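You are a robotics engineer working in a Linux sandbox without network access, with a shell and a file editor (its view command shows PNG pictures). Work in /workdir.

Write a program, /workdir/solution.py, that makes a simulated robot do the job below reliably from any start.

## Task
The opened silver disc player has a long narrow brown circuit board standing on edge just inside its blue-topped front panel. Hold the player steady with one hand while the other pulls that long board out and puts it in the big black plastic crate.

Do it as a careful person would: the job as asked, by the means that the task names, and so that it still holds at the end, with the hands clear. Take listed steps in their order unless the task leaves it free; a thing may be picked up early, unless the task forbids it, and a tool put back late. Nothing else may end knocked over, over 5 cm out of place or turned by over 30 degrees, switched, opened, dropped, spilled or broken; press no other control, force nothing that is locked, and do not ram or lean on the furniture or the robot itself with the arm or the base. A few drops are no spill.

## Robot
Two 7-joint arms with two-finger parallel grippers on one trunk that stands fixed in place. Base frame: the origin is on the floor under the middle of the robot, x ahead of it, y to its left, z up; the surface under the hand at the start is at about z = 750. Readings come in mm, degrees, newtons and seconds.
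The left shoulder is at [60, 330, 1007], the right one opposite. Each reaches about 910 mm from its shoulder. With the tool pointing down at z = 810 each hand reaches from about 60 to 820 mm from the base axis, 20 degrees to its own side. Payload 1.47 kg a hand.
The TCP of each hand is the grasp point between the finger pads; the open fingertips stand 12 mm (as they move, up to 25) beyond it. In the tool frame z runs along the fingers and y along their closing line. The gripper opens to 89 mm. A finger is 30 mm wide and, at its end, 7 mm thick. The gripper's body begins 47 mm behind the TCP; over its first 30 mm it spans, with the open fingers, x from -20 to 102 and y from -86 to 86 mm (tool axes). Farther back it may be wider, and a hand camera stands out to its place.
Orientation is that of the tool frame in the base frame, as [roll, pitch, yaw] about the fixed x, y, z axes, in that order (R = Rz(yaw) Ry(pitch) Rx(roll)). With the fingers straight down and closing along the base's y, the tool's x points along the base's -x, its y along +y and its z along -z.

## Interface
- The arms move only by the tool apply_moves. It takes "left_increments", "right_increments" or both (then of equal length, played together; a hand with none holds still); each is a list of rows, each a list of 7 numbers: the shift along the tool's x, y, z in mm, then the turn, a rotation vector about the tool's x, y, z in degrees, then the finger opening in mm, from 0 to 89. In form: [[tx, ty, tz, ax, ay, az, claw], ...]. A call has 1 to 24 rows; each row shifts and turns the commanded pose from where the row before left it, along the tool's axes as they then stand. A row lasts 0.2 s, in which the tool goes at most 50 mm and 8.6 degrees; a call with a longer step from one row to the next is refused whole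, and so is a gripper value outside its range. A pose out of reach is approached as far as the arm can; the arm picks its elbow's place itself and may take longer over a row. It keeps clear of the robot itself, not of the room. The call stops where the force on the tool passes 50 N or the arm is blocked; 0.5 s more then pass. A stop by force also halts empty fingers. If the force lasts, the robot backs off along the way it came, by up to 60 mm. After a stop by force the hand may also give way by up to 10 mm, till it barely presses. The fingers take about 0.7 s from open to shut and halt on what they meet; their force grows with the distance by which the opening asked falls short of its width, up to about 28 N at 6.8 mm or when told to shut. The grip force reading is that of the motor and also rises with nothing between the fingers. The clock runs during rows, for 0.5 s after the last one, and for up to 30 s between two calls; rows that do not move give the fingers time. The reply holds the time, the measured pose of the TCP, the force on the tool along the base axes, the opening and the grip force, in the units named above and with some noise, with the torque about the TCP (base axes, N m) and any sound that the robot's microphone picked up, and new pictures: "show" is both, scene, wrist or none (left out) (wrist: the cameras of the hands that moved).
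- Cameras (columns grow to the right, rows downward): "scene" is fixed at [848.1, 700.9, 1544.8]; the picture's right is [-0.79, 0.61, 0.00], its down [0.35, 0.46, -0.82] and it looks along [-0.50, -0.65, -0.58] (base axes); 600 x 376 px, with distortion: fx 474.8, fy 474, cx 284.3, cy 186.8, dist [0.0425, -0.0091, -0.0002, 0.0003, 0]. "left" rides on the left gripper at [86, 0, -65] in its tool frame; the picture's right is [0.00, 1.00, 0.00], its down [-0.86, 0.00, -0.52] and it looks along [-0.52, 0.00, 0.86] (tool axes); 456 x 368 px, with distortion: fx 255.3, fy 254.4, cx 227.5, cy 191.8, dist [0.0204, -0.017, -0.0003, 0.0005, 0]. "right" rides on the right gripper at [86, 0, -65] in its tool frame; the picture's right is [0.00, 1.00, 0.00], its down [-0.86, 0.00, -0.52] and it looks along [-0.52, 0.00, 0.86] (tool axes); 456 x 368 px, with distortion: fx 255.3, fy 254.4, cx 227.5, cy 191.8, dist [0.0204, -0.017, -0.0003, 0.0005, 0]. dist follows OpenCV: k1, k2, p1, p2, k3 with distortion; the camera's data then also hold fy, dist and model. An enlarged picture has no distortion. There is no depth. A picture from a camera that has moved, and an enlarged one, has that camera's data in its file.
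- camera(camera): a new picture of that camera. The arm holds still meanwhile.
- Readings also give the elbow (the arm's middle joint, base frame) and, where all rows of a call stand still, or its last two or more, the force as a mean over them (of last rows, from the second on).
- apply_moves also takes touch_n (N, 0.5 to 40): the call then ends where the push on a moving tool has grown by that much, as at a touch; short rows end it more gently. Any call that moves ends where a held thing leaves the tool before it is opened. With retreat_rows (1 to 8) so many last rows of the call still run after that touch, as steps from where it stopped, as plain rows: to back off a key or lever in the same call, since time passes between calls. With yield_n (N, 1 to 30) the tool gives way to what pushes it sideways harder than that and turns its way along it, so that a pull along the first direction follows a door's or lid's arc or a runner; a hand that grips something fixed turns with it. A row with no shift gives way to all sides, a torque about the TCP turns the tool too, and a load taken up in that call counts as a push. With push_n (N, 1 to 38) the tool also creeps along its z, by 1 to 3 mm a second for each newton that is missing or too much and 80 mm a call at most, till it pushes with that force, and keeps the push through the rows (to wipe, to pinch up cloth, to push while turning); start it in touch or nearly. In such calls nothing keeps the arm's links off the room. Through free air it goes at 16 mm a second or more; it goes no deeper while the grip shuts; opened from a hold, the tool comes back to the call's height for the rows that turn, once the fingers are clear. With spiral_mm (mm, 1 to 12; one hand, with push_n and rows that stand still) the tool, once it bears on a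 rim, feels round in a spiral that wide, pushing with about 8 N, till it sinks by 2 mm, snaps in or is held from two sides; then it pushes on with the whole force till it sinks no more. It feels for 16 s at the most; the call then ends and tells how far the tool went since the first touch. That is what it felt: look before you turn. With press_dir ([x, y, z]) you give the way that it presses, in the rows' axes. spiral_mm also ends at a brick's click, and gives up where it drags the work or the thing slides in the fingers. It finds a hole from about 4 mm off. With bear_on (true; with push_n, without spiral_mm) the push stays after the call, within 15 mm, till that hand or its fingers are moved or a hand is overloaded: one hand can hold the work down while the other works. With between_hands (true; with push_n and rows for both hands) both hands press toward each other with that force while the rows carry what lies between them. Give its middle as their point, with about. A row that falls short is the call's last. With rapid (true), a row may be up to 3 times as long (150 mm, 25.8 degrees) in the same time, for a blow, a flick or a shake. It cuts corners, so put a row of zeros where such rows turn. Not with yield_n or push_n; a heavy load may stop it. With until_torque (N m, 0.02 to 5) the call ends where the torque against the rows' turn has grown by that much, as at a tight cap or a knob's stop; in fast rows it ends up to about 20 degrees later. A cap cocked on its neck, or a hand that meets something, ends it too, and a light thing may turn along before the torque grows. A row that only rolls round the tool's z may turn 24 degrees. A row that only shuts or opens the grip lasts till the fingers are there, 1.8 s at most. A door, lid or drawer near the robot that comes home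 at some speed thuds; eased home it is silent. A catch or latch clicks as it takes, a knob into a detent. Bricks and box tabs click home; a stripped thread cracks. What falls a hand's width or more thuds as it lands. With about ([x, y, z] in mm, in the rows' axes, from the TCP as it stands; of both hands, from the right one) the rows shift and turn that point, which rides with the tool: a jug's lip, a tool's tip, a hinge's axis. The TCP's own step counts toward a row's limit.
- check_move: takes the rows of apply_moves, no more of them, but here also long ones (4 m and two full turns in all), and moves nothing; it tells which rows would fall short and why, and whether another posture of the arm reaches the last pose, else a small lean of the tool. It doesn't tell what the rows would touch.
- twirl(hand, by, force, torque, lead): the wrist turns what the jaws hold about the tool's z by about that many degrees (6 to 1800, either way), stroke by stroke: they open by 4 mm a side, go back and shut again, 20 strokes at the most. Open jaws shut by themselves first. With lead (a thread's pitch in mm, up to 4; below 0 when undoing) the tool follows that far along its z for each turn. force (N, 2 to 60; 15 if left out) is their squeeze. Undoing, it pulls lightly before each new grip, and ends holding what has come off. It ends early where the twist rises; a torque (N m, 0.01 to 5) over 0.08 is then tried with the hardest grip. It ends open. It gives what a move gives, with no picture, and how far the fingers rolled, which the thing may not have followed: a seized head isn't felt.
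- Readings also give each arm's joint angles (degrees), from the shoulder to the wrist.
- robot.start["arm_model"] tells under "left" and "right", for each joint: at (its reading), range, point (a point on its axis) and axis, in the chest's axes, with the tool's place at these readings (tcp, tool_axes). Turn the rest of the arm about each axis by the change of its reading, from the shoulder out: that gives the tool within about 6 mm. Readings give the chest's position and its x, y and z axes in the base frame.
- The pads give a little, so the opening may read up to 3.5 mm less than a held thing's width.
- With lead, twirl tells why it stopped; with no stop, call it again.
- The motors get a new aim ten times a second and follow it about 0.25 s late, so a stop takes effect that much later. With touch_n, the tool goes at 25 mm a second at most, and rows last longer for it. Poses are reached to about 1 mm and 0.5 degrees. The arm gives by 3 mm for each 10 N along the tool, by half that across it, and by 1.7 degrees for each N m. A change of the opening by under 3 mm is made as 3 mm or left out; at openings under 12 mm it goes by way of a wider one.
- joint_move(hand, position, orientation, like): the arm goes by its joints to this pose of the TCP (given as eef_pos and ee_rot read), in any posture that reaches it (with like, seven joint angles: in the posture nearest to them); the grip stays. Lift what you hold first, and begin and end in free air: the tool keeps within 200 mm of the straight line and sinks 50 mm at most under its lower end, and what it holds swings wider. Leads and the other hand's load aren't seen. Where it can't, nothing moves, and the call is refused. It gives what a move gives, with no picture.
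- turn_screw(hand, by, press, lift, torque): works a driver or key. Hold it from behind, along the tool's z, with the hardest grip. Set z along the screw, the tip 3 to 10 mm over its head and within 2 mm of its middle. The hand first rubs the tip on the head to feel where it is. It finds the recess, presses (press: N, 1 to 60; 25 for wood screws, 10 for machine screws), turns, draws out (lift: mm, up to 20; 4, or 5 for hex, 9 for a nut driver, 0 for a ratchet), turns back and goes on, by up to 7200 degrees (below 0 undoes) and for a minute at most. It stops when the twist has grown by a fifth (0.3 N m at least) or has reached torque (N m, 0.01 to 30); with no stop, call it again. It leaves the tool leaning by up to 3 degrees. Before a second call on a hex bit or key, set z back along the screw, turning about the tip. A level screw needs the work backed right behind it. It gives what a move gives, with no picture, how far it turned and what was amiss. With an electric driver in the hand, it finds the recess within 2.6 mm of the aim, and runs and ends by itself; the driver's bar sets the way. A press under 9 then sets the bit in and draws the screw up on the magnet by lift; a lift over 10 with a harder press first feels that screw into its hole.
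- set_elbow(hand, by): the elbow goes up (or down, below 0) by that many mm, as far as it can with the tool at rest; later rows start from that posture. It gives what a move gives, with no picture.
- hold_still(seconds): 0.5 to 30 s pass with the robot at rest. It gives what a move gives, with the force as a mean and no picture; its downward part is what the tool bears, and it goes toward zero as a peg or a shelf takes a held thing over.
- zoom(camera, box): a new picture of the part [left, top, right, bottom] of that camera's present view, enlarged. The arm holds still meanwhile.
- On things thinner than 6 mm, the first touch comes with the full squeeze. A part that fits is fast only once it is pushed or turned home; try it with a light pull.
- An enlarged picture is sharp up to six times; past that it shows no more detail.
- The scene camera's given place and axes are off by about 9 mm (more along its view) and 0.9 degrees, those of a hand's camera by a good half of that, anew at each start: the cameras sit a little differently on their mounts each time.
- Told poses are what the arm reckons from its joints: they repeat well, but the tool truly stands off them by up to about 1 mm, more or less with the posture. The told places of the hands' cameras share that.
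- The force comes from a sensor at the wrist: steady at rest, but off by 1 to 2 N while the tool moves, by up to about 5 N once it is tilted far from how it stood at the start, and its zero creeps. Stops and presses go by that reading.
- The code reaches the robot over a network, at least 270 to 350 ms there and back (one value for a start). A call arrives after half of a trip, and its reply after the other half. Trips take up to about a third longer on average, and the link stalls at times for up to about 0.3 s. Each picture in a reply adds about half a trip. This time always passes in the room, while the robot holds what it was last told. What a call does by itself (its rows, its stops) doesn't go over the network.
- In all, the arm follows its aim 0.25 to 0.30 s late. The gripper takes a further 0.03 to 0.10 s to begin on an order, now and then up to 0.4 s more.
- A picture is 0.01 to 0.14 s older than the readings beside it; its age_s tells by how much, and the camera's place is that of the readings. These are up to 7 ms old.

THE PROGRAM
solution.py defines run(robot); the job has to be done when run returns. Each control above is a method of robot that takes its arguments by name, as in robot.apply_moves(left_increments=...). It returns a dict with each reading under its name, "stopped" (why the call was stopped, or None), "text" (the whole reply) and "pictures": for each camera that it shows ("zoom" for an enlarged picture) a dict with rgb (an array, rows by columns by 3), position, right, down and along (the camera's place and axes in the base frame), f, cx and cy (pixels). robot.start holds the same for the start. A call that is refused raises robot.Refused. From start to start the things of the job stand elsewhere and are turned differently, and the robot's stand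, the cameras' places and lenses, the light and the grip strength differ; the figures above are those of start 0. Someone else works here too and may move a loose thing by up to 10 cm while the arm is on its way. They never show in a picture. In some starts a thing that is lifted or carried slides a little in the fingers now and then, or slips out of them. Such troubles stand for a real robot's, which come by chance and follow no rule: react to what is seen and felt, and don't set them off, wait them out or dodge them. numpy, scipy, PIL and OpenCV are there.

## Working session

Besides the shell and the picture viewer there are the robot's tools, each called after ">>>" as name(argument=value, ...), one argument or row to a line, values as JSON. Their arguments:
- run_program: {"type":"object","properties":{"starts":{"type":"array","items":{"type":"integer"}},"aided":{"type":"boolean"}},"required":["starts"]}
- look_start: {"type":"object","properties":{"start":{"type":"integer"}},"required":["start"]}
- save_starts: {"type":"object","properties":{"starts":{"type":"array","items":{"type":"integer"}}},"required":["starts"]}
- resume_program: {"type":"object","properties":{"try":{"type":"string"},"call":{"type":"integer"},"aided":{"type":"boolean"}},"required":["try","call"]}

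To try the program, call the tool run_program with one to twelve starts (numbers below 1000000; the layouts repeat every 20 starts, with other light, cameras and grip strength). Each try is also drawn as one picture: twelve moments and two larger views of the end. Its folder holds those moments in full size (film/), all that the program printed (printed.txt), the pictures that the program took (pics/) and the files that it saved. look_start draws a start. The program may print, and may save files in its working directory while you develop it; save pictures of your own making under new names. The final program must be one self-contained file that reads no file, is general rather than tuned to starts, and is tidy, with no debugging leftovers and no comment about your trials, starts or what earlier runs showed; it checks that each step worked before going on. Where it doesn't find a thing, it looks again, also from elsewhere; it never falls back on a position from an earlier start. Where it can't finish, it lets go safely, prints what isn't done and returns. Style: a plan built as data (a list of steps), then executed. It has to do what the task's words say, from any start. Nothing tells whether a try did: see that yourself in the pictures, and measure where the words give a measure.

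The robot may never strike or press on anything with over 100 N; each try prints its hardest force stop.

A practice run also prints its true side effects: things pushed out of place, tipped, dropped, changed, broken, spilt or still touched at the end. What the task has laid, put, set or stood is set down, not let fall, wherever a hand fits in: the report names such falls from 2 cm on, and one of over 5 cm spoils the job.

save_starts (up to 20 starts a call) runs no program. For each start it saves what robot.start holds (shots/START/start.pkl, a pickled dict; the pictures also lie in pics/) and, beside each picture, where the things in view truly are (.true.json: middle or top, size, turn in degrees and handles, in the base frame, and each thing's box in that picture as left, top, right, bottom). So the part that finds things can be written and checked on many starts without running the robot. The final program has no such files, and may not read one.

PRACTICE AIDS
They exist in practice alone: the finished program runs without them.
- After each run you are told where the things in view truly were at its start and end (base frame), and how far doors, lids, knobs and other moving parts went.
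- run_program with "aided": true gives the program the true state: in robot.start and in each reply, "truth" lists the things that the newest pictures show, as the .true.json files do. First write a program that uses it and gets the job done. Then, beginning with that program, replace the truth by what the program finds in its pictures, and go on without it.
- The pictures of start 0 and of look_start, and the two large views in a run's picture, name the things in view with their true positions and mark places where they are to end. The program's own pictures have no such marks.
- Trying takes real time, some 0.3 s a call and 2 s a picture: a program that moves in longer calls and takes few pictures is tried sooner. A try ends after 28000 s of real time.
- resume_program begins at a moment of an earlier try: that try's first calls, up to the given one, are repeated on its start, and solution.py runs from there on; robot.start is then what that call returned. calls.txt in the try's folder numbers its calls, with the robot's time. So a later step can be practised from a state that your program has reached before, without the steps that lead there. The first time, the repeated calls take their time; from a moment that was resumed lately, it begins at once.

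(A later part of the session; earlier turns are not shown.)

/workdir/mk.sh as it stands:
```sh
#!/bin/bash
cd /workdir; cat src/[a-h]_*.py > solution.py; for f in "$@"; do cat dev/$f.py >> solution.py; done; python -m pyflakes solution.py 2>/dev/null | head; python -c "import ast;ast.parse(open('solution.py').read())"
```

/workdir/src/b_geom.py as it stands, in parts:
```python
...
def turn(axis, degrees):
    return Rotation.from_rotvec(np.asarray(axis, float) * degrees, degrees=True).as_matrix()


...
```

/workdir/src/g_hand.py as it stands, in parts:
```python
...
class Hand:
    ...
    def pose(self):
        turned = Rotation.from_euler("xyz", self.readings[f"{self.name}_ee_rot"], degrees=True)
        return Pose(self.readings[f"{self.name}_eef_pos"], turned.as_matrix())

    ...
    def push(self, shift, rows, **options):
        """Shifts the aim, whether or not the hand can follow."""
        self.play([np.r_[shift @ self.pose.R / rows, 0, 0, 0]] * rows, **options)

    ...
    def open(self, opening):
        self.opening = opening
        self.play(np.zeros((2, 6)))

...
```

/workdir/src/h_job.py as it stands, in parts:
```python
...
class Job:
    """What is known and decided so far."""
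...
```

```bash
cd /workdir && grep -A22 "^grip the" runs/063_start10/log.txt | sed -E "s/J \[[^]]*\]//" | cut -c1-200 | head -24; grep -n "" runs/063_start10/calls.txt | sed -n 72,84p
```

```text
grip the board
   185.7 r 11  [545.2 212.4 910.8] [-177.2  -30.3   84. ] F [-0.2  0.5  0.1] w 88.3   
   see disc player True (array([382.5, 238.9, 750.1]), 124.1) 5 [ 3.2  3.2  6.4 -0.1  0.2 -0.4]
   188.3 r 3  [545.9 251.7 848.2] [-177.4  -31.    84.1] F [0.  0.4 1.7] w 14.4   
   191.1 r 2 {'touch_n': 3} [543.6 273.9 806. ] [-177.5  -30.9   84.2] F [-0.5 -0.1  0.8] w 14.4   
   194.9 r 12 {'yield_n': 1} [544.  273.7 806. ] [-177.9  -31.1   84.5] F [-1.7  0.7  0.5] w 4.8   
   grip right 192 [545.6 274.4 807.7] 14 crate
draw the board free
   196.4 r 8 {'touch_n': 3} [547.1 274.  806.2] [-177.9  -31.1   84.4] F [-0.1  0.2  0.4] w 4.8  stopped in row 3 (right hand): the force on the tool changed by as much as  ['heard: pop']
pull the board out
   198.1 r 4  [546.3 275.6 811.9] [-177.9  -31.1   84.5] F [-0.3  0.1 -0.8] w 4.8   
   199.8 r 4  [547.4 275.7 818.3] [-177.9  -31.1   84.4] F [-0.5  0.4 -0.7] w 4.8   
   202.5 r 9  [544.2 276.8 881.5] [-177.9  -31.    84.4] F [-0.3  0.3 -0.5] w 4.8   
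lift the board
   206.0 r 9  [ 532.6  263.2 1041.4] [-177.9  -31.    84.4] F [-0.2  0.3 -0.2] w 4.8   
carry the board
   210.5 r 15  [ 540.2 -108.  1039.1] [-175.9  -29.6   77.7] F [-0.3  0.6  0. ] w 4.8   
   still True [ 398.9 -179.8  749.5] [ 398.9 -179.8  749.5] [240]
set the board down
   212.8 r 1  [ 539.9 -105.4 1022.3] [-176.1  -30.2   77.3] F [-0.2  0.  -0.1] w 4.8   
   219.6 r 5 {'touch_n': 4} [ 512.3 -128.8  894.5] [-176.2  -29.8   77.3] F [-0.1  0.3  0. ] w 4.8   
   224.0 r 3 {'touch_n': 2.5} [ 512.  -129.   815.4] [-176.   -29.4   77.3] F [-0.3  0.5  0. ] w 4.8  stopped in row 3 (right hand): the force on the tool changed by as much as  
   225.1 r 1  [ 512.3 -128.4  815.5] [-176.1  -29.5   77.4] F [-1.   0.2  3.5] w 4.8   
72:72 176.4 s camera
73:73 185.7 s apply_moves
74:74 186.1 s camera
75:75 188.3 s apply_moves
76:76 191.1 s apply_moves
77:77 194.9 s apply_moves
78:78 196.4 s apply_moves
79:79 198.1 s apply_moves
80:80 199.8 s apply_moves
81:81 202.5 s apply_moves
82:82 206.0 s apply_moves
83:83 206.3 s camera
84:84 210.5 s apply_moves
```

```bash
cd /workdir && ls runs/063_start10/pics | grep png | head -20; python - <<'E'
from PIL import Image
import glob
fs=sorted(glob.glob('/workdir/runs/063_start10/pics/*right.png'))
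print(fs)
ims=[Image.open(f) for f in fs[:7]]
W=Image.new('RGB',(456*2*2,368*2*2))
for i,im in enumerate(ims[-5:-1]): W.paste(im.resize((912,736),Image.LANCZOS),((i%2)*912,(i//2)*736))
W.save('/workdir/dev/m.png')
E
```

```text
084_left.png
086_left.png
094_right.png
096_right.png
099_right.png
102_right.png
112_right.png
115_right.png
135_right.png
137_right.png
139_right.png
140_right.png
['/workdir/runs/063_start10/pics/094_right.png', '/workdir/runs/063_start10/pics/096_right.png', '/workdir/runs/063_start10/pics/099_right.png', '/workdir/runs/063_start10/pics/102_right.png', '/workdir/runs/063_start10/pics/112_right.png', '/workdir/runs/063_start10/pics/115_right.png', '/workdir/runs/063_start10/pics/135_right.png', '/workdir/runs/063_start10/pics/137_right.png', '/workdir/runs/063_start10/pics/139_right.png', '/workdir/runs/063_start10/pics/140_right.png']
```

View /workdir/dev/m.png

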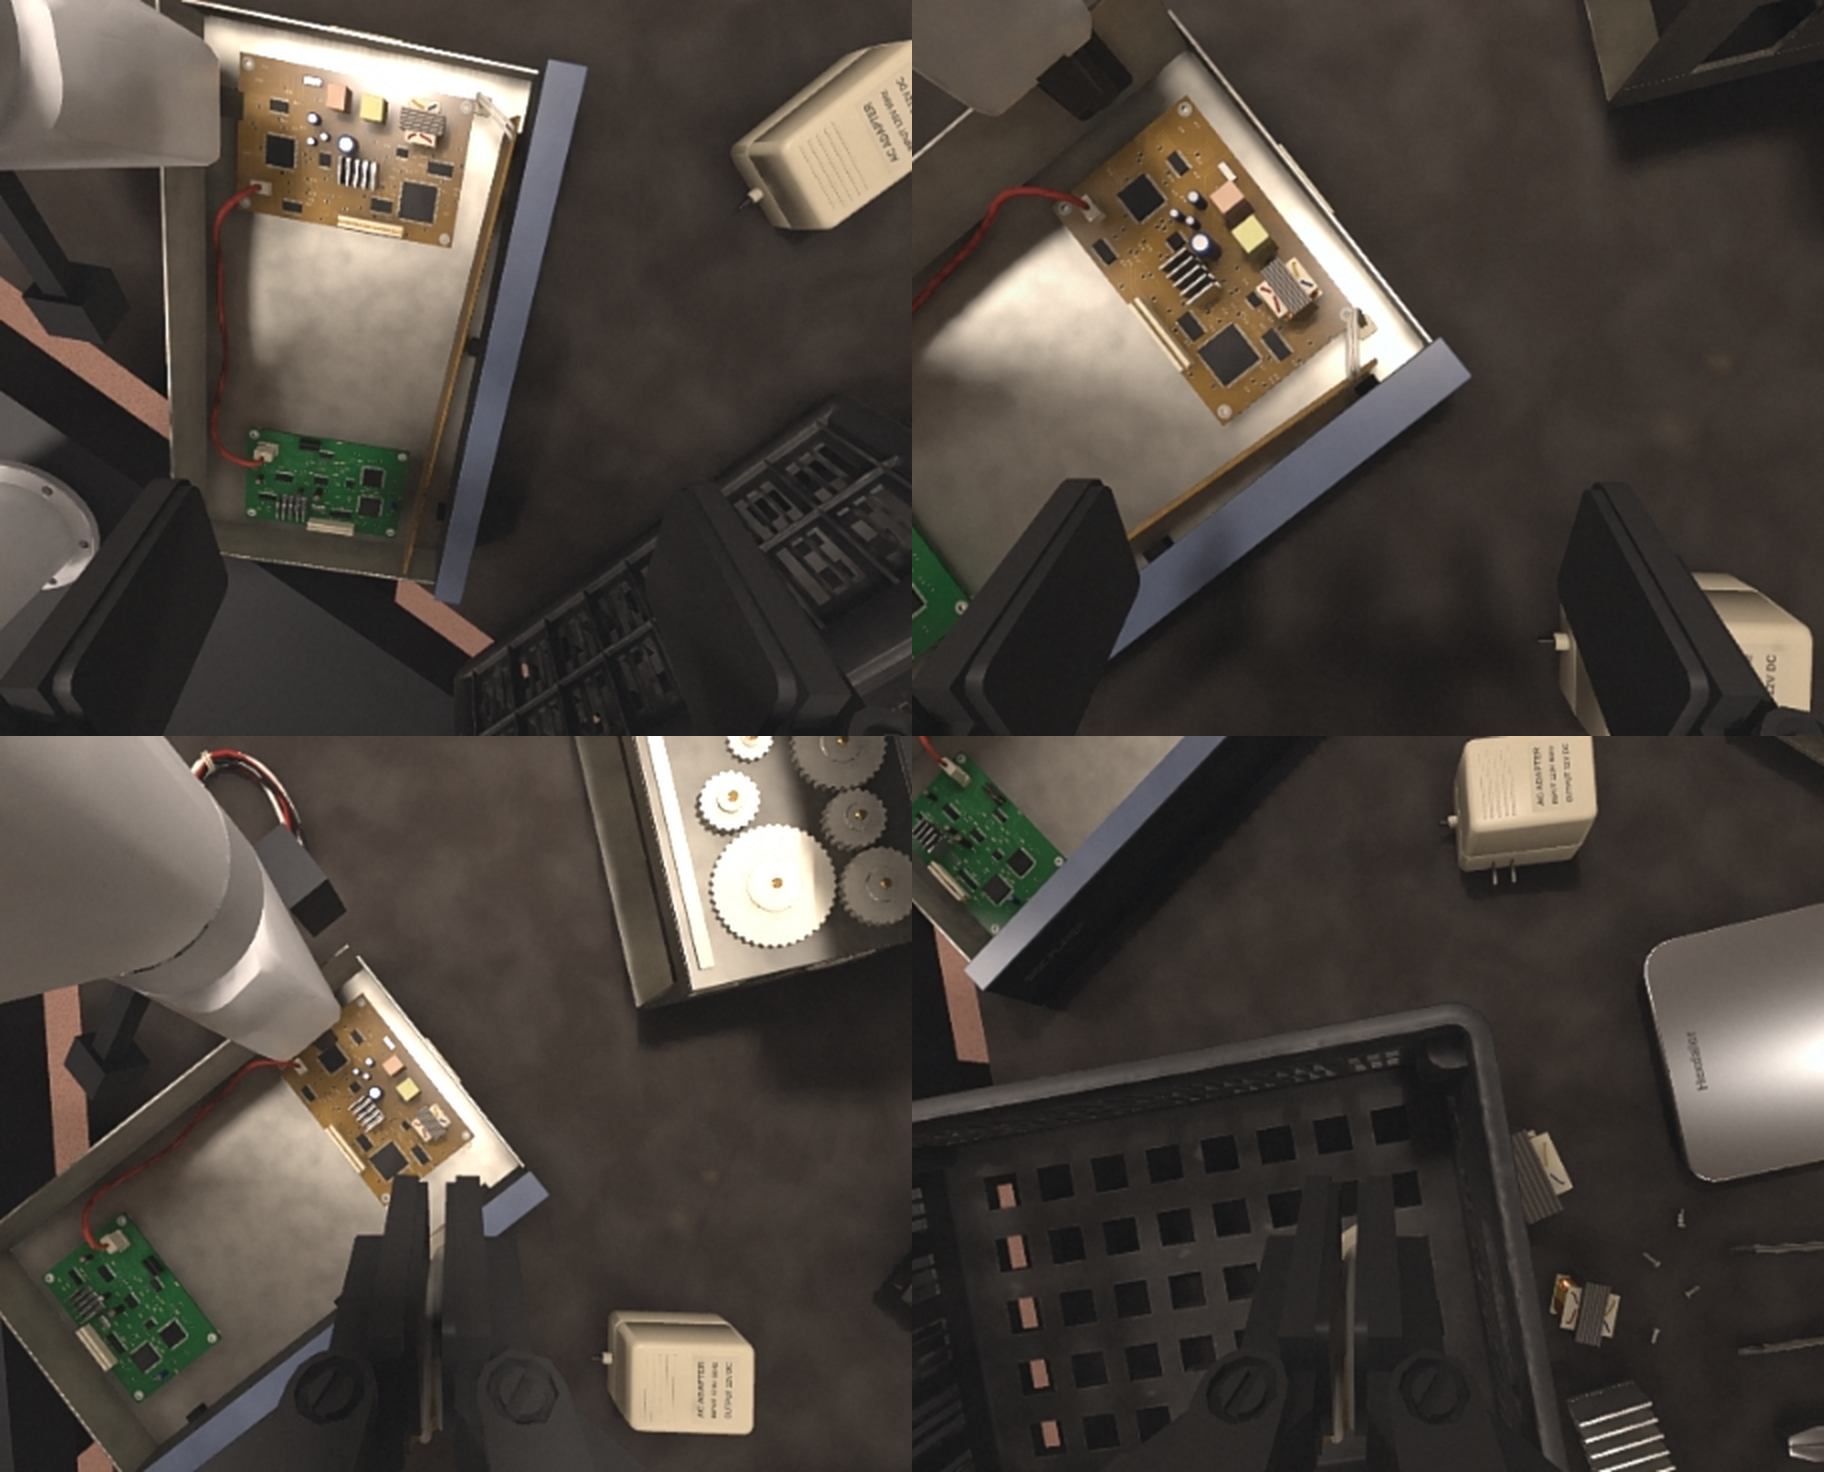

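```bash
cd /workdir && python - <<'E'
from PIL import Image
P='/workdir/runs/063_start10/pics/'
W=Image.new('RGB',(1600,800))
W.paste(Image.open(P+'102_right.png').crop((195,135,265,205)).resize((800,800),Image.BICUBIC),(0,0))
W.paste(Image.open(P+'099_right.png').crop((215,25,285,95)).resize((800,800),Image.BICUBIC),(800,0))
W.save('/workdir/dev/m.png')
E
```

```text
(no output)
```

View /workdir/dev/m.png

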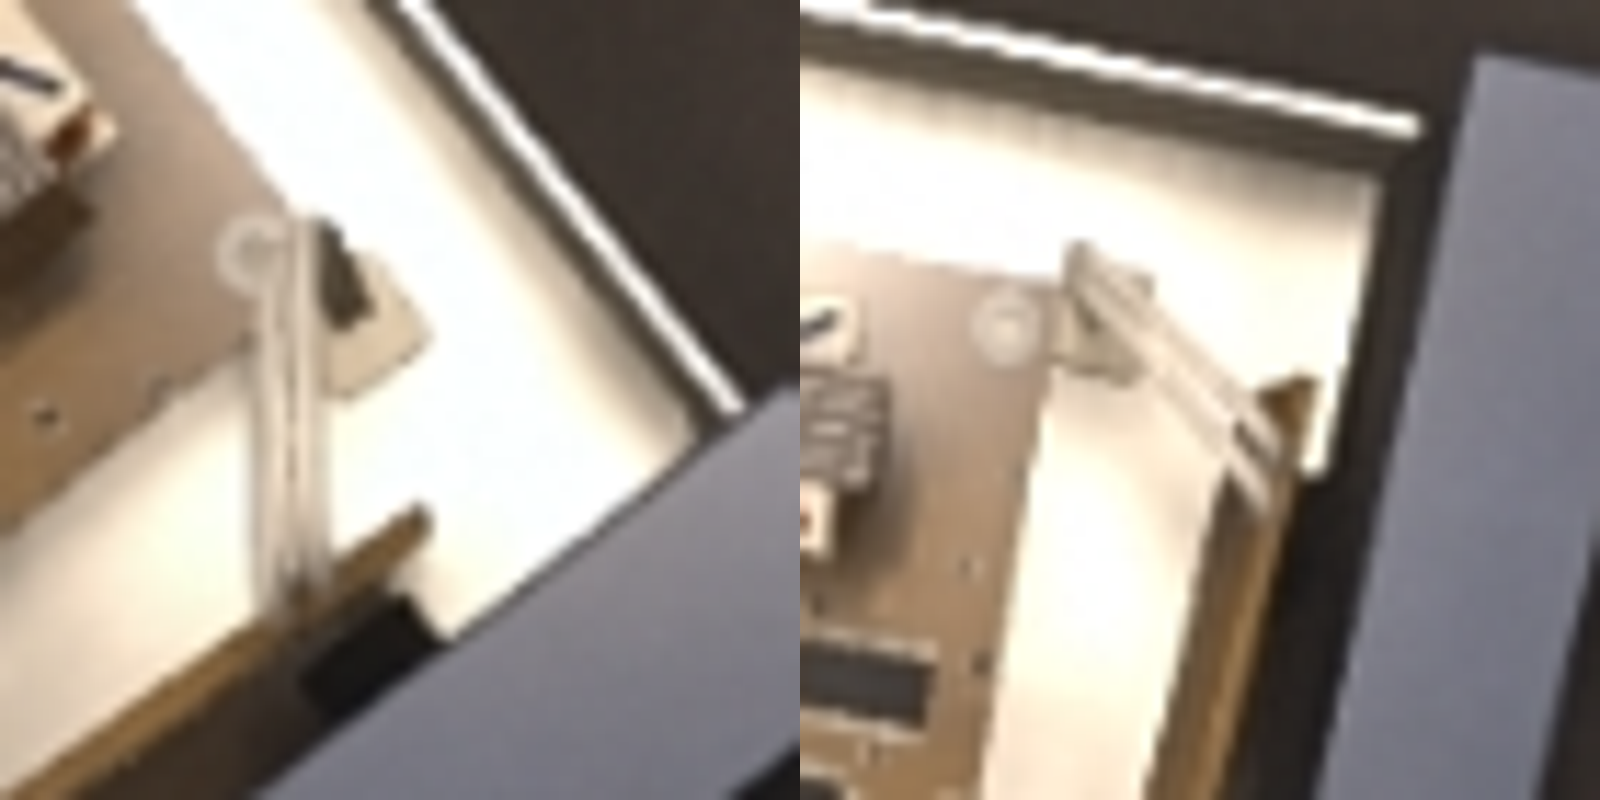

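```bash
cd /workdir && cat > dev/x9.py <<'E'

def run(robot):
    job = Job(robot); h = job.hands[1]; h.opening = 0
    Rp = turn(Z, 124); f0 = h.force; p0 = h.pose.p
    def show(tag):
        r = h.readings
        print(tag, np.round((h.pose.p - p0) @ Rp, 1), 'F', np.round((h.force - f0) @ Rp, 1), h.width, [l for l in r['text'].split('\n') if 'heard' in l], (r['stopped'] or '')[:30])
    for shift, n, o in MOVES:
        for i in range(n):
            h.push(Rp @ np.array(shift, float), 3, **o); show(str(shift))
E
echo "MOVES=[((-1.5,0,0),4,{}),((0,0,1.5),6,{}),((0,0,6),2,{})]" > dev/seed.py; ./mk.sh seed x9
```

```text
(no output)
```

>>> resume_program(
  try="063_start10",
  call=77,
)

```text
start 10: the program ran to its end; ended at 215 s after 12 calls; force stops 0; side effects: disc player is still touched; front board is still touched; front board was dropped, not set down; long front panel board was let fall 12 cm into its place; picture: runs/064_start10/film.png
truly, at the start (base frame, mm): opened disc player middle [384.0, 238.0, 778.0], turned 124.0 degrees; long front panel board middle [433.0, 180.0, 781.0], turned 124.0 degrees; plastic crate middle [400.0, -182.0, 835.0], turned -180.0 degrees; white loom plug middle [277.0, 227.0, 770.0], turned 124.0 degrees; red wiring loom middle [334.0, 299.0, 772.0]; green logic board middle [281.0, 176.0, 766.0], turned 124.0 degrees
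truly, at the end (base frame, mm): opened disc player middle [384.0, 239.0, 778.0], turned 124.0 degrees; long front panel board middle [413.0, 188.0, 807.0], turned 119.0 degrees; plastic crate middle [400.0, -182.0, 835.0], turned -180.0 degrees; power supply board middle [473.0, 311.0, 774.0], turned 127.0 degrees; red wiring loom middle [333.0, 298.0, 772.0]; tied cable bundle middle [390.0, 530.0, 756.0], turned 115.0 degrees; adapter cover middle [672.0, 116.0, 787.0], turned 85.0 degrees; wall adapter middle [665.0, 109.0, 761.0], turned 85.0 degrees; green logic board middle [281.0, 177.0, 766.0], turned 124.0 degrees; video tape mechanism middle [733.0, 502.0, 807.0], turned 99.0 degrees; video recorder chassis middle [863.0, 522.0, 874.0], turned 99.0 degrees; medium transformer middle [630.0, -130.0, 774.0], turned 105.0 degrees; recorder main board middle [867.0, 519.0, 867.0], turned 99.0 degrees
truly, parts that move: fan rotor turns from 0 (shut) to 360 (open) degrees: 0 at the start, 0 to 0 on the way, 0 at the end
(-1.5, 0, 0) [-1.7 -0.5  0.1] F [-1.2 -1.  -0.1] 4.8 ['heard: pop'] 
(-1.5, 0, 0) [-2.4 -1.1  0.1] F [-0.1 -1.   1. ] 4.8 [] 
(-1.5, 0, 0) [-4.2 -0.8  0.2] F [ 0.2 -0.8  2. ] 4.8 [] 
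(-1.5, 0, 0) [-4.3 -0.7  0.2] F [ 1.5 -2.3  1.3] 4.8 [] 
(0, 0, 1.5) [-4.6 -0.5  0.2] F [ 1.7 -2.6  0.3] 4.8 [] 
(0, 0, 1.5) [-4.6 -0.6  0.2] F [ 1.2 -2.  -0.6] 4.8 [] 
(0, 0, 1.5) [-4.3 -1.4  5.2] F [-0.9 -1.1 -0.9] 4.8 [] 
(0, 0, 1.5) [-4.8 -1.4  5.7] F [-1.4 -0.9 -1.3] 4.8 [] 
(0, 0, 1.5) [-5.2 -0.9  7.1] F [-1.4 -1.1 -1.3] 4.8 [] 
(0, 0, 1.5) [-5.1 -2.1  8.7] F [-0.9 -1.  -1.3] 4.8 [] 
(0, 0, 6) [-4.9 -1.2 15. ] F [-1.  -0.9 -1.3] 4.8 [] 
(0, 0, 6) [-5.4 -1.2 20.4] F [-1.1 -0.8 -0.7] 4.8 []
```

```bash
cd /workdir && rm -rf old/src_v9_draw && cp -r src old/src_v9_draw && cp old/src_v8/*.py src/ && ./mk.sh && grep -n -i -E "develop|debug|trace|pickle|open\(|truth" solution.py; awk 'length>100' solution.py | wc -l; md5sum solution.py; cp solution.py old/final_candidate1.py
```

```text
873:    def open(self, opening):
1229:        hand.open(job.grip.opening + wider)
1238:        hand.open(20.0)
0
2bd38d5f0dbb2401f56bb6c3f3c87e7c  solution.py
```

>>> run_program(
  starts=[180,32,33,34,41,35,200,43,36,45,38,47],
)

```text
start 180: the program ran to its end; ended at 163 s after 63 calls; force stops 0; side effects: none; picture: runs/065_start180/film.png
truly, at the start (base frame, mm): opened disc player middle [434.0, 288.0, 778.0], turned 124.0 degrees; long front panel board middle [483.0, 230.0, 781.0], turned 124.0 degrees; plastic crate middle [450.0, -133.0, 835.0], turned 180.0 degrees; white loom plug middle [328.0, 277.0, 770.0], turned 124.0 degrees; green logic board middle [331.0, 226.0, 766.0], turned 124.0 degrees; red wiring loom middle [384.0, 349.0, 772.0]
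truly, at the end (base frame, mm): opened disc player middle [434.0, 288.0, 778.0], turned 124.0 degrees; long front panel board middle [475.0, -107.0, 774.0], turned -81.0 degrees; plastic crate middle [450.0, -133.0, 835.0], turned -180.0 degrees; tied cable bundle middle [440.0, 580.0, 756.0], turned 115.0 degrees; dusty circuit board middle [440.0, -590.0, 757.0], turned 87.0 degrees; red wiring loom middle [385.0, 349.0, 772.0]; adapter cover middle [580.0, -410.0, 787.0], turned 102.0 degrees; white loom plug middle [328.0, 278.0, 770.0], turned 124.0 degrees; power supply board middle [524.0, 360.0, 772.0], turned 124.0 degrees; fan rotor middle [600.0, -550.0, 763.0], turned to 0.0 degrees (shut 0.0, open 360.0); cooling fan middle [600.0, -550.0, 762.0], turned 90.0 degrees; wall adapter middle [575.0, -419.0, 761.0], turned 102.0 degrees
truly, parts that move: fan rotor turns from 0 (shut) to 360 (open) degrees: 0 at the start, 0 to 0 on the way, 0 at the end
Done: the board lies in the crate.

start 32: the program ran to its end; ended at 158 s after 62 calls; force stops 0; side effects: none; picture: runs/065_start32/film.png
truly, at the start (base frame, mm): opened disc player middle [384.0, 238.0, 778.0], turned 124.0 degrees; long front panel board middle [433.0, 180.0, 781.0], turned 124.0 degrees; plastic crate middle [400.0, -183.0, 835.0], turned 180.0 degrees
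truly, at the end (base frame, mm): opened disc player middle [383.0, 239.0, 778.0], turned 124.0 degrees; long front panel board middle [376.0, -206.0, 774.0], turned 100.0 degrees; plastic crate middle [400.0, -182.0, 835.0], turned 180.0 degrees; tied cable bundle middle [390.0, 530.0, 756.0], turned 115.0 degrees; adapter cover middle [530.0, -460.0, 787.0], turned 102.0 degrees; dusty circuit board middle [390.0, -640.0, 757.0], turned 87.0 degrees; wall adapter middle [525.0, -469.0, 761.0], turned 102.0 degrees; red wiring loom middle [334.0, 299.0, 772.0]; fan rotor middle [550.0, -600.0, 763.0], turned to 0.0 degrees (shut 0.0, open 360.0); cooling fan middle [550.0, -600.0, 762.0], turned 90.0 degrees; power supply board middle [473.0, 311.0, 772.0], turned 124.0 degrees
truly, parts that move: fan rotor turns from 0 (shut) to 360 (open) degrees: 0 at the start, 0 to 0 on the way, 0 at the end
Done: the board lies in the crate.

start 33: the program ran to its end; ended at 152 s after 62 calls; force stops 0; side effects: none; picture: runs/065_start33/film.png
truly, at the start (base frame, mm): opened disc player middle [384.0, 188.0, 778.0], turned 124.0 degrees; long front panel board middle [433.0, 130.0, 781.0], turned 124.0 degrees; plastic crate middle [400.0, -233.0, 835.0], turned 180.0 degrees
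truly, at the end (base frame, mm): opened disc player middle [384.0, 188.0, 778.0], turned 124.0 degrees; long front panel board middle [377.0, -260.0, 775.0], turned 134.0 degrees; plastic crate middle [400.0, -232.0, 835.0], turned 180.0 degrees; tied cable bundle middle [390.0, 480.0, 756.0], turned 115.0 degrees; adapter cover middle [530.0, -510.0, 787.0], turned 102.0 degrees; wall adapter middle [525.0, -519.0, 761.0], turned 102.0 degrees; dusty circuit board middle [390.0, -690.0, 757.0], turned 87.0 degrees; fan rotor middle [550.0, -650.0, 763.0], turned to 0.0 degrees (shut 0.0, open 360.0); cooling fan middle [550.0, -650.0, 762.0], turned 90.0 degrees; red wiring loom middle [334.0, 249.0, 772.0]
truly, parts that move: fan rotor turns from 0 (shut) to 360 (open) degrees: 0 at the start, 0 to 0 on the way, 0 at the end
Done: the board lies in the crate.

start 34: the program ran to its end; ended at 155 s after 62 calls; force stops 0; side effects: long front panel board was let fall 2 cm into its place; picture: runs/065_start34/film.png
truly, at the start (base frame, mm): opened disc player middle [384.0, 238.0, 778.0], turned 124.0 degrees; long front panel board middle [433.0, 180.0, 781.0], turned 124.0 degrees; plastic crate middle [400.0, -183.0, 835.0], turned 180.0 degrees; white loom plug middle [278.0, 227.0, 770.0], turned 124.0 degrees; red wiring loom middle [334.0, 299.0, 772.0]; green logic board middle [281.0, 176.0, 766.0], turned 124.0 degrees; power supply board middle [474.0, 310.0, 772.0], turned 124.0 degrees
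truly, at the end (base frame, mm): opened disc player middle [384.0, 238.0, 778.0], turned 124.0 degrees; long front panel board middle [375.0, -208.0, 775.0], turned 133.0 degrees; plastic crate middle [400.0, -182.0, 835.0], turned -180.0 degrees; tied cable bundle middle [390.0, 530.0, 756.0], turned 115.0 degrees; adapter cover middle [530.0, -460.0, 787.0], turned 102.0 degrees; dusty circuit board middle [390.0, -640.0, 757.0], turned 87.0 degrees; wall adapter middle [525.0, -469.0, 761.0], turned 102.0 degrees; red wiring loom middle [335.0, 299.0, 772.0]; fan rotor middle [550.0, -600.0, 763.0], turned to 0.0 degrees (shut 0.0, open 360.0); cooling fan middle [550.0, -600.0, 762.0], turned 90.0 degrees; power supply board middle [474.0, 310.0, 772.0], turned 124.0 degrees
truly, parts that move: fan rotor turns from 0 (shut) to 360 (open) degrees: 0 at the start, 0 to 0 on the way, 0 at the end
Done: the board lies in the crate.

start 41: the program ran to its end; ended at 157 s after 62 calls; force stops 0; side effects: none; picture: runs/065_start41/film.png
truly, at the start (base frame, mm): opened disc player middle [384.0, 188.0, 778.0], turned 124.0 degrees; long front panel board middle [433.0, 130.0, 781.0], turned 124.0 degrees; plastic crate middle [400.0, -232.0, 835.0], turned -180.0 degrees; white loom plug middle [277.0, 177.0, 770.0], turned 124.0 degrees; red wiring loom middle [334.0, 249.0, 772.0]; green logic board middle [281.0, 126.0, 766.0], turned 124.0 degrees; power supply board middle [474.0, 260.0, 772.0], turned 124.0 degrees
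truly, at the end (base frame, mm): opened disc player middle [384.0, 189.0, 778.0], turned 124.0 degrees; long front panel board middle [376.0, -259.0, 774.0], turned 97.0 degrees; plastic crate middle [400.0, -232.0, 835.0], turned -180.0 degrees; tied cable bundle middle [390.0, 480.0, 756.0], turned 115.0 degrees; adapter cover middle [530.0, -510.0, 787.0], turned 102.0 degrees; wall adapter middle [526.0, -519.0, 761.0], turned 102.0 degrees; dusty circuit board middle [390.0, -690.0, 757.0], turned 87.0 degrees; fan rotor middle [550.0, -650.0, 763.0], turned to 0.0 degrees (shut 0.0, open 360.0); cooling fan middle [550.0, -650.0, 762.0], turned 90.0 degrees; red wiring loom middle [334.0, 249.0, 772.0]
truly, parts that move: fan rotor turns from 0 (shut) to 360 (open) degrees: 0 at the start, 0 to 0 on the way, 0 at the end
Done: the board lies in the crate.

start 35: the program ran to its end; ended at 154 s after 62 calls; force stops 0; side effects: none; picture: runs/065_start35/film.png
truly, at the start (base frame, mm): opened disc player middle [384.0, 238.0, 778.0], turned 124.0 degrees; long front panel board middle [433.0, 180.0, 781.0], turned 124.0 degrees; plastic crate middle [400.0, -183.0, 835.0], turned 180.0 degrees; white loom plug middle [278.0, 227.0, 770.0], turned 124.0 degrees; red wiring loom middle [334.0, 299.0, 772.0]; green logic board middle [281.0, 176.0, 766.0], turned 124.0 degrees; power supply board middle [474.0, 310.0, 772.0], turned 124.0 degrees
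truly, at the end (base frame, mm): opened disc player middle [384.0, 238.0, 778.0], turned 124.0 degrees; long front panel board middle [375.0, -206.0, 774.0], turned 97.0 degrees; plastic crate middle [400.0, -182.0, 835.0], turned 180.0 degrees; tied cable bundle middle [390.0, 530.0, 756.0], turned 115.0 degrees; adapter cover middle [530.0, -460.0, 787.0], turned 102.0 degrees; dusty circuit board middle [390.0, -640.0, 757.0], turned 87.0 degrees; wall adapter middle [525.0, -469.0, 761.0], turned 102.0 degrees; red wiring loom middle [335.0, 299.0, 772.0]; fan rotor middle [550.0, -600.0, 763.0], turned to 0.0 degrees (shut 0.0, open 360.0); cooling fan middle [550.0, -600.0, 762.0], turned 90.0 degrees; power supply board middle [474.0, 310.0, 772.0], turned 124.0 degrees
truly, parts that move: fan rotor turns from 0 (shut) to 360 (open) degrees: 0 at the start, 0 to 0 on the way, 0 at the end
Done: the board lies in the crate.

start 200: the program ran to its end; ended at 311 s after 124 calls; force stops 0; side effects: none; picture: runs/065_start200/film.png
truly, at the start (base frame, mm): opened disc player middle [434.0, 288.0, 778.0], turned 124.0 degrees; long front panel board middle [483.0, 230.0, 781.0], turned 124.0 degrees; plastic crate middle [450.0, -132.0, 835.0], turned -180.0 degrees
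truly, at the end (base frame, mm): opened disc player middle [434.0, 289.0, 778.0], turned 124.0 degrees; long front panel board middle [452.0, -139.0, 775.0], turned -117.0 degrees; plastic crate middle [450.0, -132.0, 835.0], turned -180.0 degrees; tied cable bundle middle [440.0, 580.0, 756.0], turned 115.0 degrees; dusty circuit board middle [440.0, -590.0, 757.0], turned 87.0 degrees; red wiring loom middle [385.0, 350.0, 772.0]; adapter cover middle [580.0, -410.0, 787.0], turned 102.0 degrees; white loom plug middle [328.0, 278.0, 770.0], turned 124.0 degrees; power supply board middle [524.0, 361.0, 772.0], turned 124.0 degrees; fan rotor middle [600.0, -550.0, 763.0], turned to 0.0 degrees (shut 0.0, open 360.0); cooling fan middle [600.0, -550.0, 762.0], turned 90.0 degrees; wall adapter middle [575.0, -419.0, 761.0], turned 102.0 degrees
truly, parts that move: fan rotor turns from 0 (shut) to 360 (open) degrees: 0 at the start, 0 to 0 on the way, 0 at the end
Could not pull the board out: the board has slipped out of the fingers.
Could not see the board in the crate: it lies elsewhere.
Could not see the board in the crate: it lies elsewhere.
Could not set the board down: the board has slipped out of the fingers.
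Done: the board lies in the crate.

start 43: the program ran to its end; ended at 154 s after 62 calls; force stops 0; side effects: none; picture: runs/065_start43/film.png
truly, at the start (base frame, mm): opened disc player middle [384.0, 188.0, 778.0], turned 124.0 degrees; long front panel board middle [433.0, 130.0, 781.0], turned 124.0 degrees; plastic crate middle [400.0, -232.0, 835.0], turned -180.0 degrees; white loom plug middle [277.0, 177.0, 770.0], turned 124.0 degrees; red wiring loom middle [334.0, 249.0, 772.0]; green logic board middle [281.0, 126.0, 766.0], turned 124.0 degrees
truly, at the end (base frame, mm): opened disc player middle [384.0, 188.0, 778.0], turned 124.0 degrees; long front panel board middle [375.0, -258.0, 775.0], turned 134.0 degrees; plastic crate middle [400.0, -232.0, 835.0], turned -180.0 degrees; tied cable bundle middle [390.0, 480.0, 756.0], turned 115.0 degrees; adapter cover middle [530.0, -510.0, 787.0], turned 102.0 degrees; wall adapter middle [526.0, -519.0, 761.0], turned 102.0 degrees; dusty circuit board middle [390.0, -690.0, 757.0], turned 87.0 degrees; fan rotor middle [550.0, -650.0, 763.0], turned to 0.0 degrees (shut 0.0, open 360.0); cooling fan middle [550.0, -650.0, 762.0], turned 90.0 degrees; red wiring loom middle [335.0, 248.0, 772.0]
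truly, parts that move: fan rotor turns from 0 (shut) to 360 (open) degrees: 0 at the start, 0 to 0 on the way, 0 at the end
Done: the board lies in the crate.

start 36: the program ran to its end; ended at 151 s after 62 calls; force stops 0; side effects: none; picture: runs/065_start36/film.png
truly, at the start (base frame, mm): opened disc player middle [384.0, 238.0, 778.0], turned 124.0 degrees; long front panel board middle [433.0, 180.0, 781.0], turned 124.0 degrees; plastic crate middle [400.0, -183.0, 835.0], turned 180.0 degrees; white loom plug middle [278.0, 227.0, 770.0], turned 124.0 degrees; green logic board middle [281.0, 176.0, 766.0], turned 124.0 degrees; red wiring loom middle [334.0, 299.0, 772.0]; power supply board middle [474.0, 310.0, 772.0], turned 124.0 degrees; medium transformer middle [630.0, -130.0, 774.0], turned 105.0 degrees
truly, at the end (base frame, mm): opened disc player middle [383.0, 239.0, 778.0], turned 124.0 degrees; long front panel board middle [371.0, -205.0, 775.0], turned 134.0 degrees; plastic crate middle [400.0, -182.0, 835.0], turned 180.0 degrees; tied cable bundle middle [390.0, 530.0, 756.0], turned 115.0 degrees; adapter cover middle [530.0, -460.0, 787.0], turned 102.0 degrees; dusty circuit board middle [390.0, -640.0, 757.0], turned 87.0 degrees; wall adapter middle [525.0, -469.0, 761.0], turned 102.0 degrees; red wiring loom middle [334.0, 299.0, 772.0]; fan rotor middle [550.0, -600.0, 763.0], turned to 0.0 degrees (shut 0.0, open 360.0); cooling fan middle [550.0, -600.0, 762.0], turned 90.0 degrees; power supply board middle [473.0, 311.0, 772.0], turned 124.0 degrees
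truly, parts that move: fan rotor turns from 0 (shut) to 360 (open) degrees: 0 at the start, 0 to 0 on the way, 0 at the end
Done: the board lies in the crate.

start 45: the program ran to its end; ended at 149 s after 62 calls; force stops 0; side effects: none; picture: runs/065_start45/film.png
truly, at the start (base frame, mm): opened disc player middle [384.0, 188.0, 778.0], turned 124.0 degrees; long front panel board middle [433.0, 130.0, 781.0], turned 124.0 degrees; plastic crate middle [400.0, -232.0, 835.0], turned -180.0 degrees; white loom plug middle [277.0, 177.0, 770.0], turned 124.0 degrees; red wiring loom middle [334.0, 249.0, 772.0]; green logic board middle [281.0, 126.0, 766.0], turned 124.0 degrees; power supply board middle [474.0, 260.0, 772.0], turned 124.0 degrees
truly, at the end (base frame, mm): opened disc player middle [383.0, 189.0, 778.0], turned 124.0 degrees; long front panel board middle [373.0, -259.0, 774.0], turned 99.0 degrees; plastic crate middle [400.0, -232.0, 835.0], turned -180.0 degrees; tied cable bundle middle [390.0, 480.0, 756.0], turned 115.0 degrees; adapter cover middle [530.0, -510.0, 787.0], turned 102.0 degrees; wall adapter middle [526.0, -519.0, 761.0], turned 102.0 degrees; dusty circuit board middle [390.0, -690.0, 757.0], turned 87.0 degrees; fan rotor middle [550.0, -650.0, 763.0], turned to 0.0 degrees (shut 0.0, open 360.0); cooling fan middle [550.0, -650.0, 762.0], turned 90.0 degrees; red wiring loom middle [334.0, 249.0, 772.0]
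truly, parts that move: fan rotor turns from 0 (shut) to 360 (open) degrees: 0 at the start, 0 to 0 on the way, 0 at the end
Done: the board lies in the crate.

start 38: the program ran to its end; ended at 151 s after 62 calls; force stops 0; side effects: none; picture: runs/065_start38/film.png
truly, at the start (base frame, mm): opened disc player middle [384.0, 238.0, 778.0], turned 124.0 degrees; long front panel board middle [433.0, 180.0, 781.0], turned 124.0 degrees; plastic crate middle [400.0, -183.0, 835.0], turned 180.0 degrees; red wiring loom middle [334.0, 299.0, 772.0]; white loom plug middle [278.0, 227.0, 770.0], turned 124.0 degrees; power supply board middle [474.0, 310.0, 772.0], turned 124.0 degrees; green logic board middle [281.0, 176.0, 766.0], turned 124.0 degrees
truly, at the end (base frame, mm): opened disc player middle [383.0, 238.0, 778.0], turned 124.0 degrees; long front panel board middle [375.0, -209.0, 774.0], turned 98.0 degrees; plastic crate middle [400.0, -182.0, 835.0], turned 180.0 degrees; tied cable bundle middle [390.0, 530.0, 756.0], turned 115.0 degrees; adapter cover middle [530.0, -460.0, 787.0], turned 102.0 degrees; dusty circuit board middle [390.0, -640.0, 757.0], turned 87.0 degrees; wall adapter middle [525.0, -469.0, 761.0], turned 102.0 degrees; red wiring loom middle [334.0, 299.0, 772.0]; fan rotor middle [550.0, -600.0, 763.0], turned to 0.0 degrees (shut 0.0, open 360.0); cooling fan middle [550.0, -600.0, 762.0], turned 90.0 degrees; power supply board middle [473.0, 310.0, 772.0], turned 124.0 degrees
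truly, parts that move: fan rotor turns from 0 (shut) to 360 (open) degrees: 0 at the start, 0 to 0 on the way, 0 at the end
Done: the board lies in the crate.

start 47: the program ran to its end; ended at 151 s after 62 calls; force stops 0; side effects: none; picture: runs/065_start47/film.png
truly, at the start (base frame, mm): opened disc player middle [384.0, 188.0, 778.0], turned 124.0 degrees; long front panel board middle [433.0, 130.0, 781.0], turned 124.0 degrees; plastic crate middle [400.0, -233.0, 835.0], turned 180.0 degrees; red wiring loom middle [334.0, 249.0, 772.0]; white loom plug middle [278.0, 177.0, 770.0], turned 124.0 degrees; green logic board middle [281.0, 126.0, 766.0], turned 124.0 degrees
truly, at the end (base frame, mm): opened disc player middle [384.0, 187.0, 778.0], turned 124.0 degrees; long front panel board middle [371.0, -247.0, 775.0], turned 132.0 degrees; plastic crate middle [400.0, -233.0, 835.0], turned 180.0 degrees; tied cable bundle middle [390.0, 480.0, 756.0], turned 115.0 degrees; adapter cover middle [530.0, -510.0, 787.0], turned 102.0 degrees; wall adapter middle [525.0, -519.0, 761.0], turned 102.0 degrees; dusty circuit board middle [390.0, -690.0, 757.0], turned 87.0 degrees; fan rotor middle [550.0, -650.0, 763.0], turned to 0.0 degrees (shut 0.0, open 360.0); cooling fan middle [550.0, -650.0, 762.0], turned 90.0 degrees; red wiring loom middle [335.0, 248.0, 772.0]
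truly, parts that move: fan rotor turns from 0 (shut) to 360 (open) degrees: 0 at the start, 0 to 0 on the way, 0 at the end
Done: the board lies in the crate.
```

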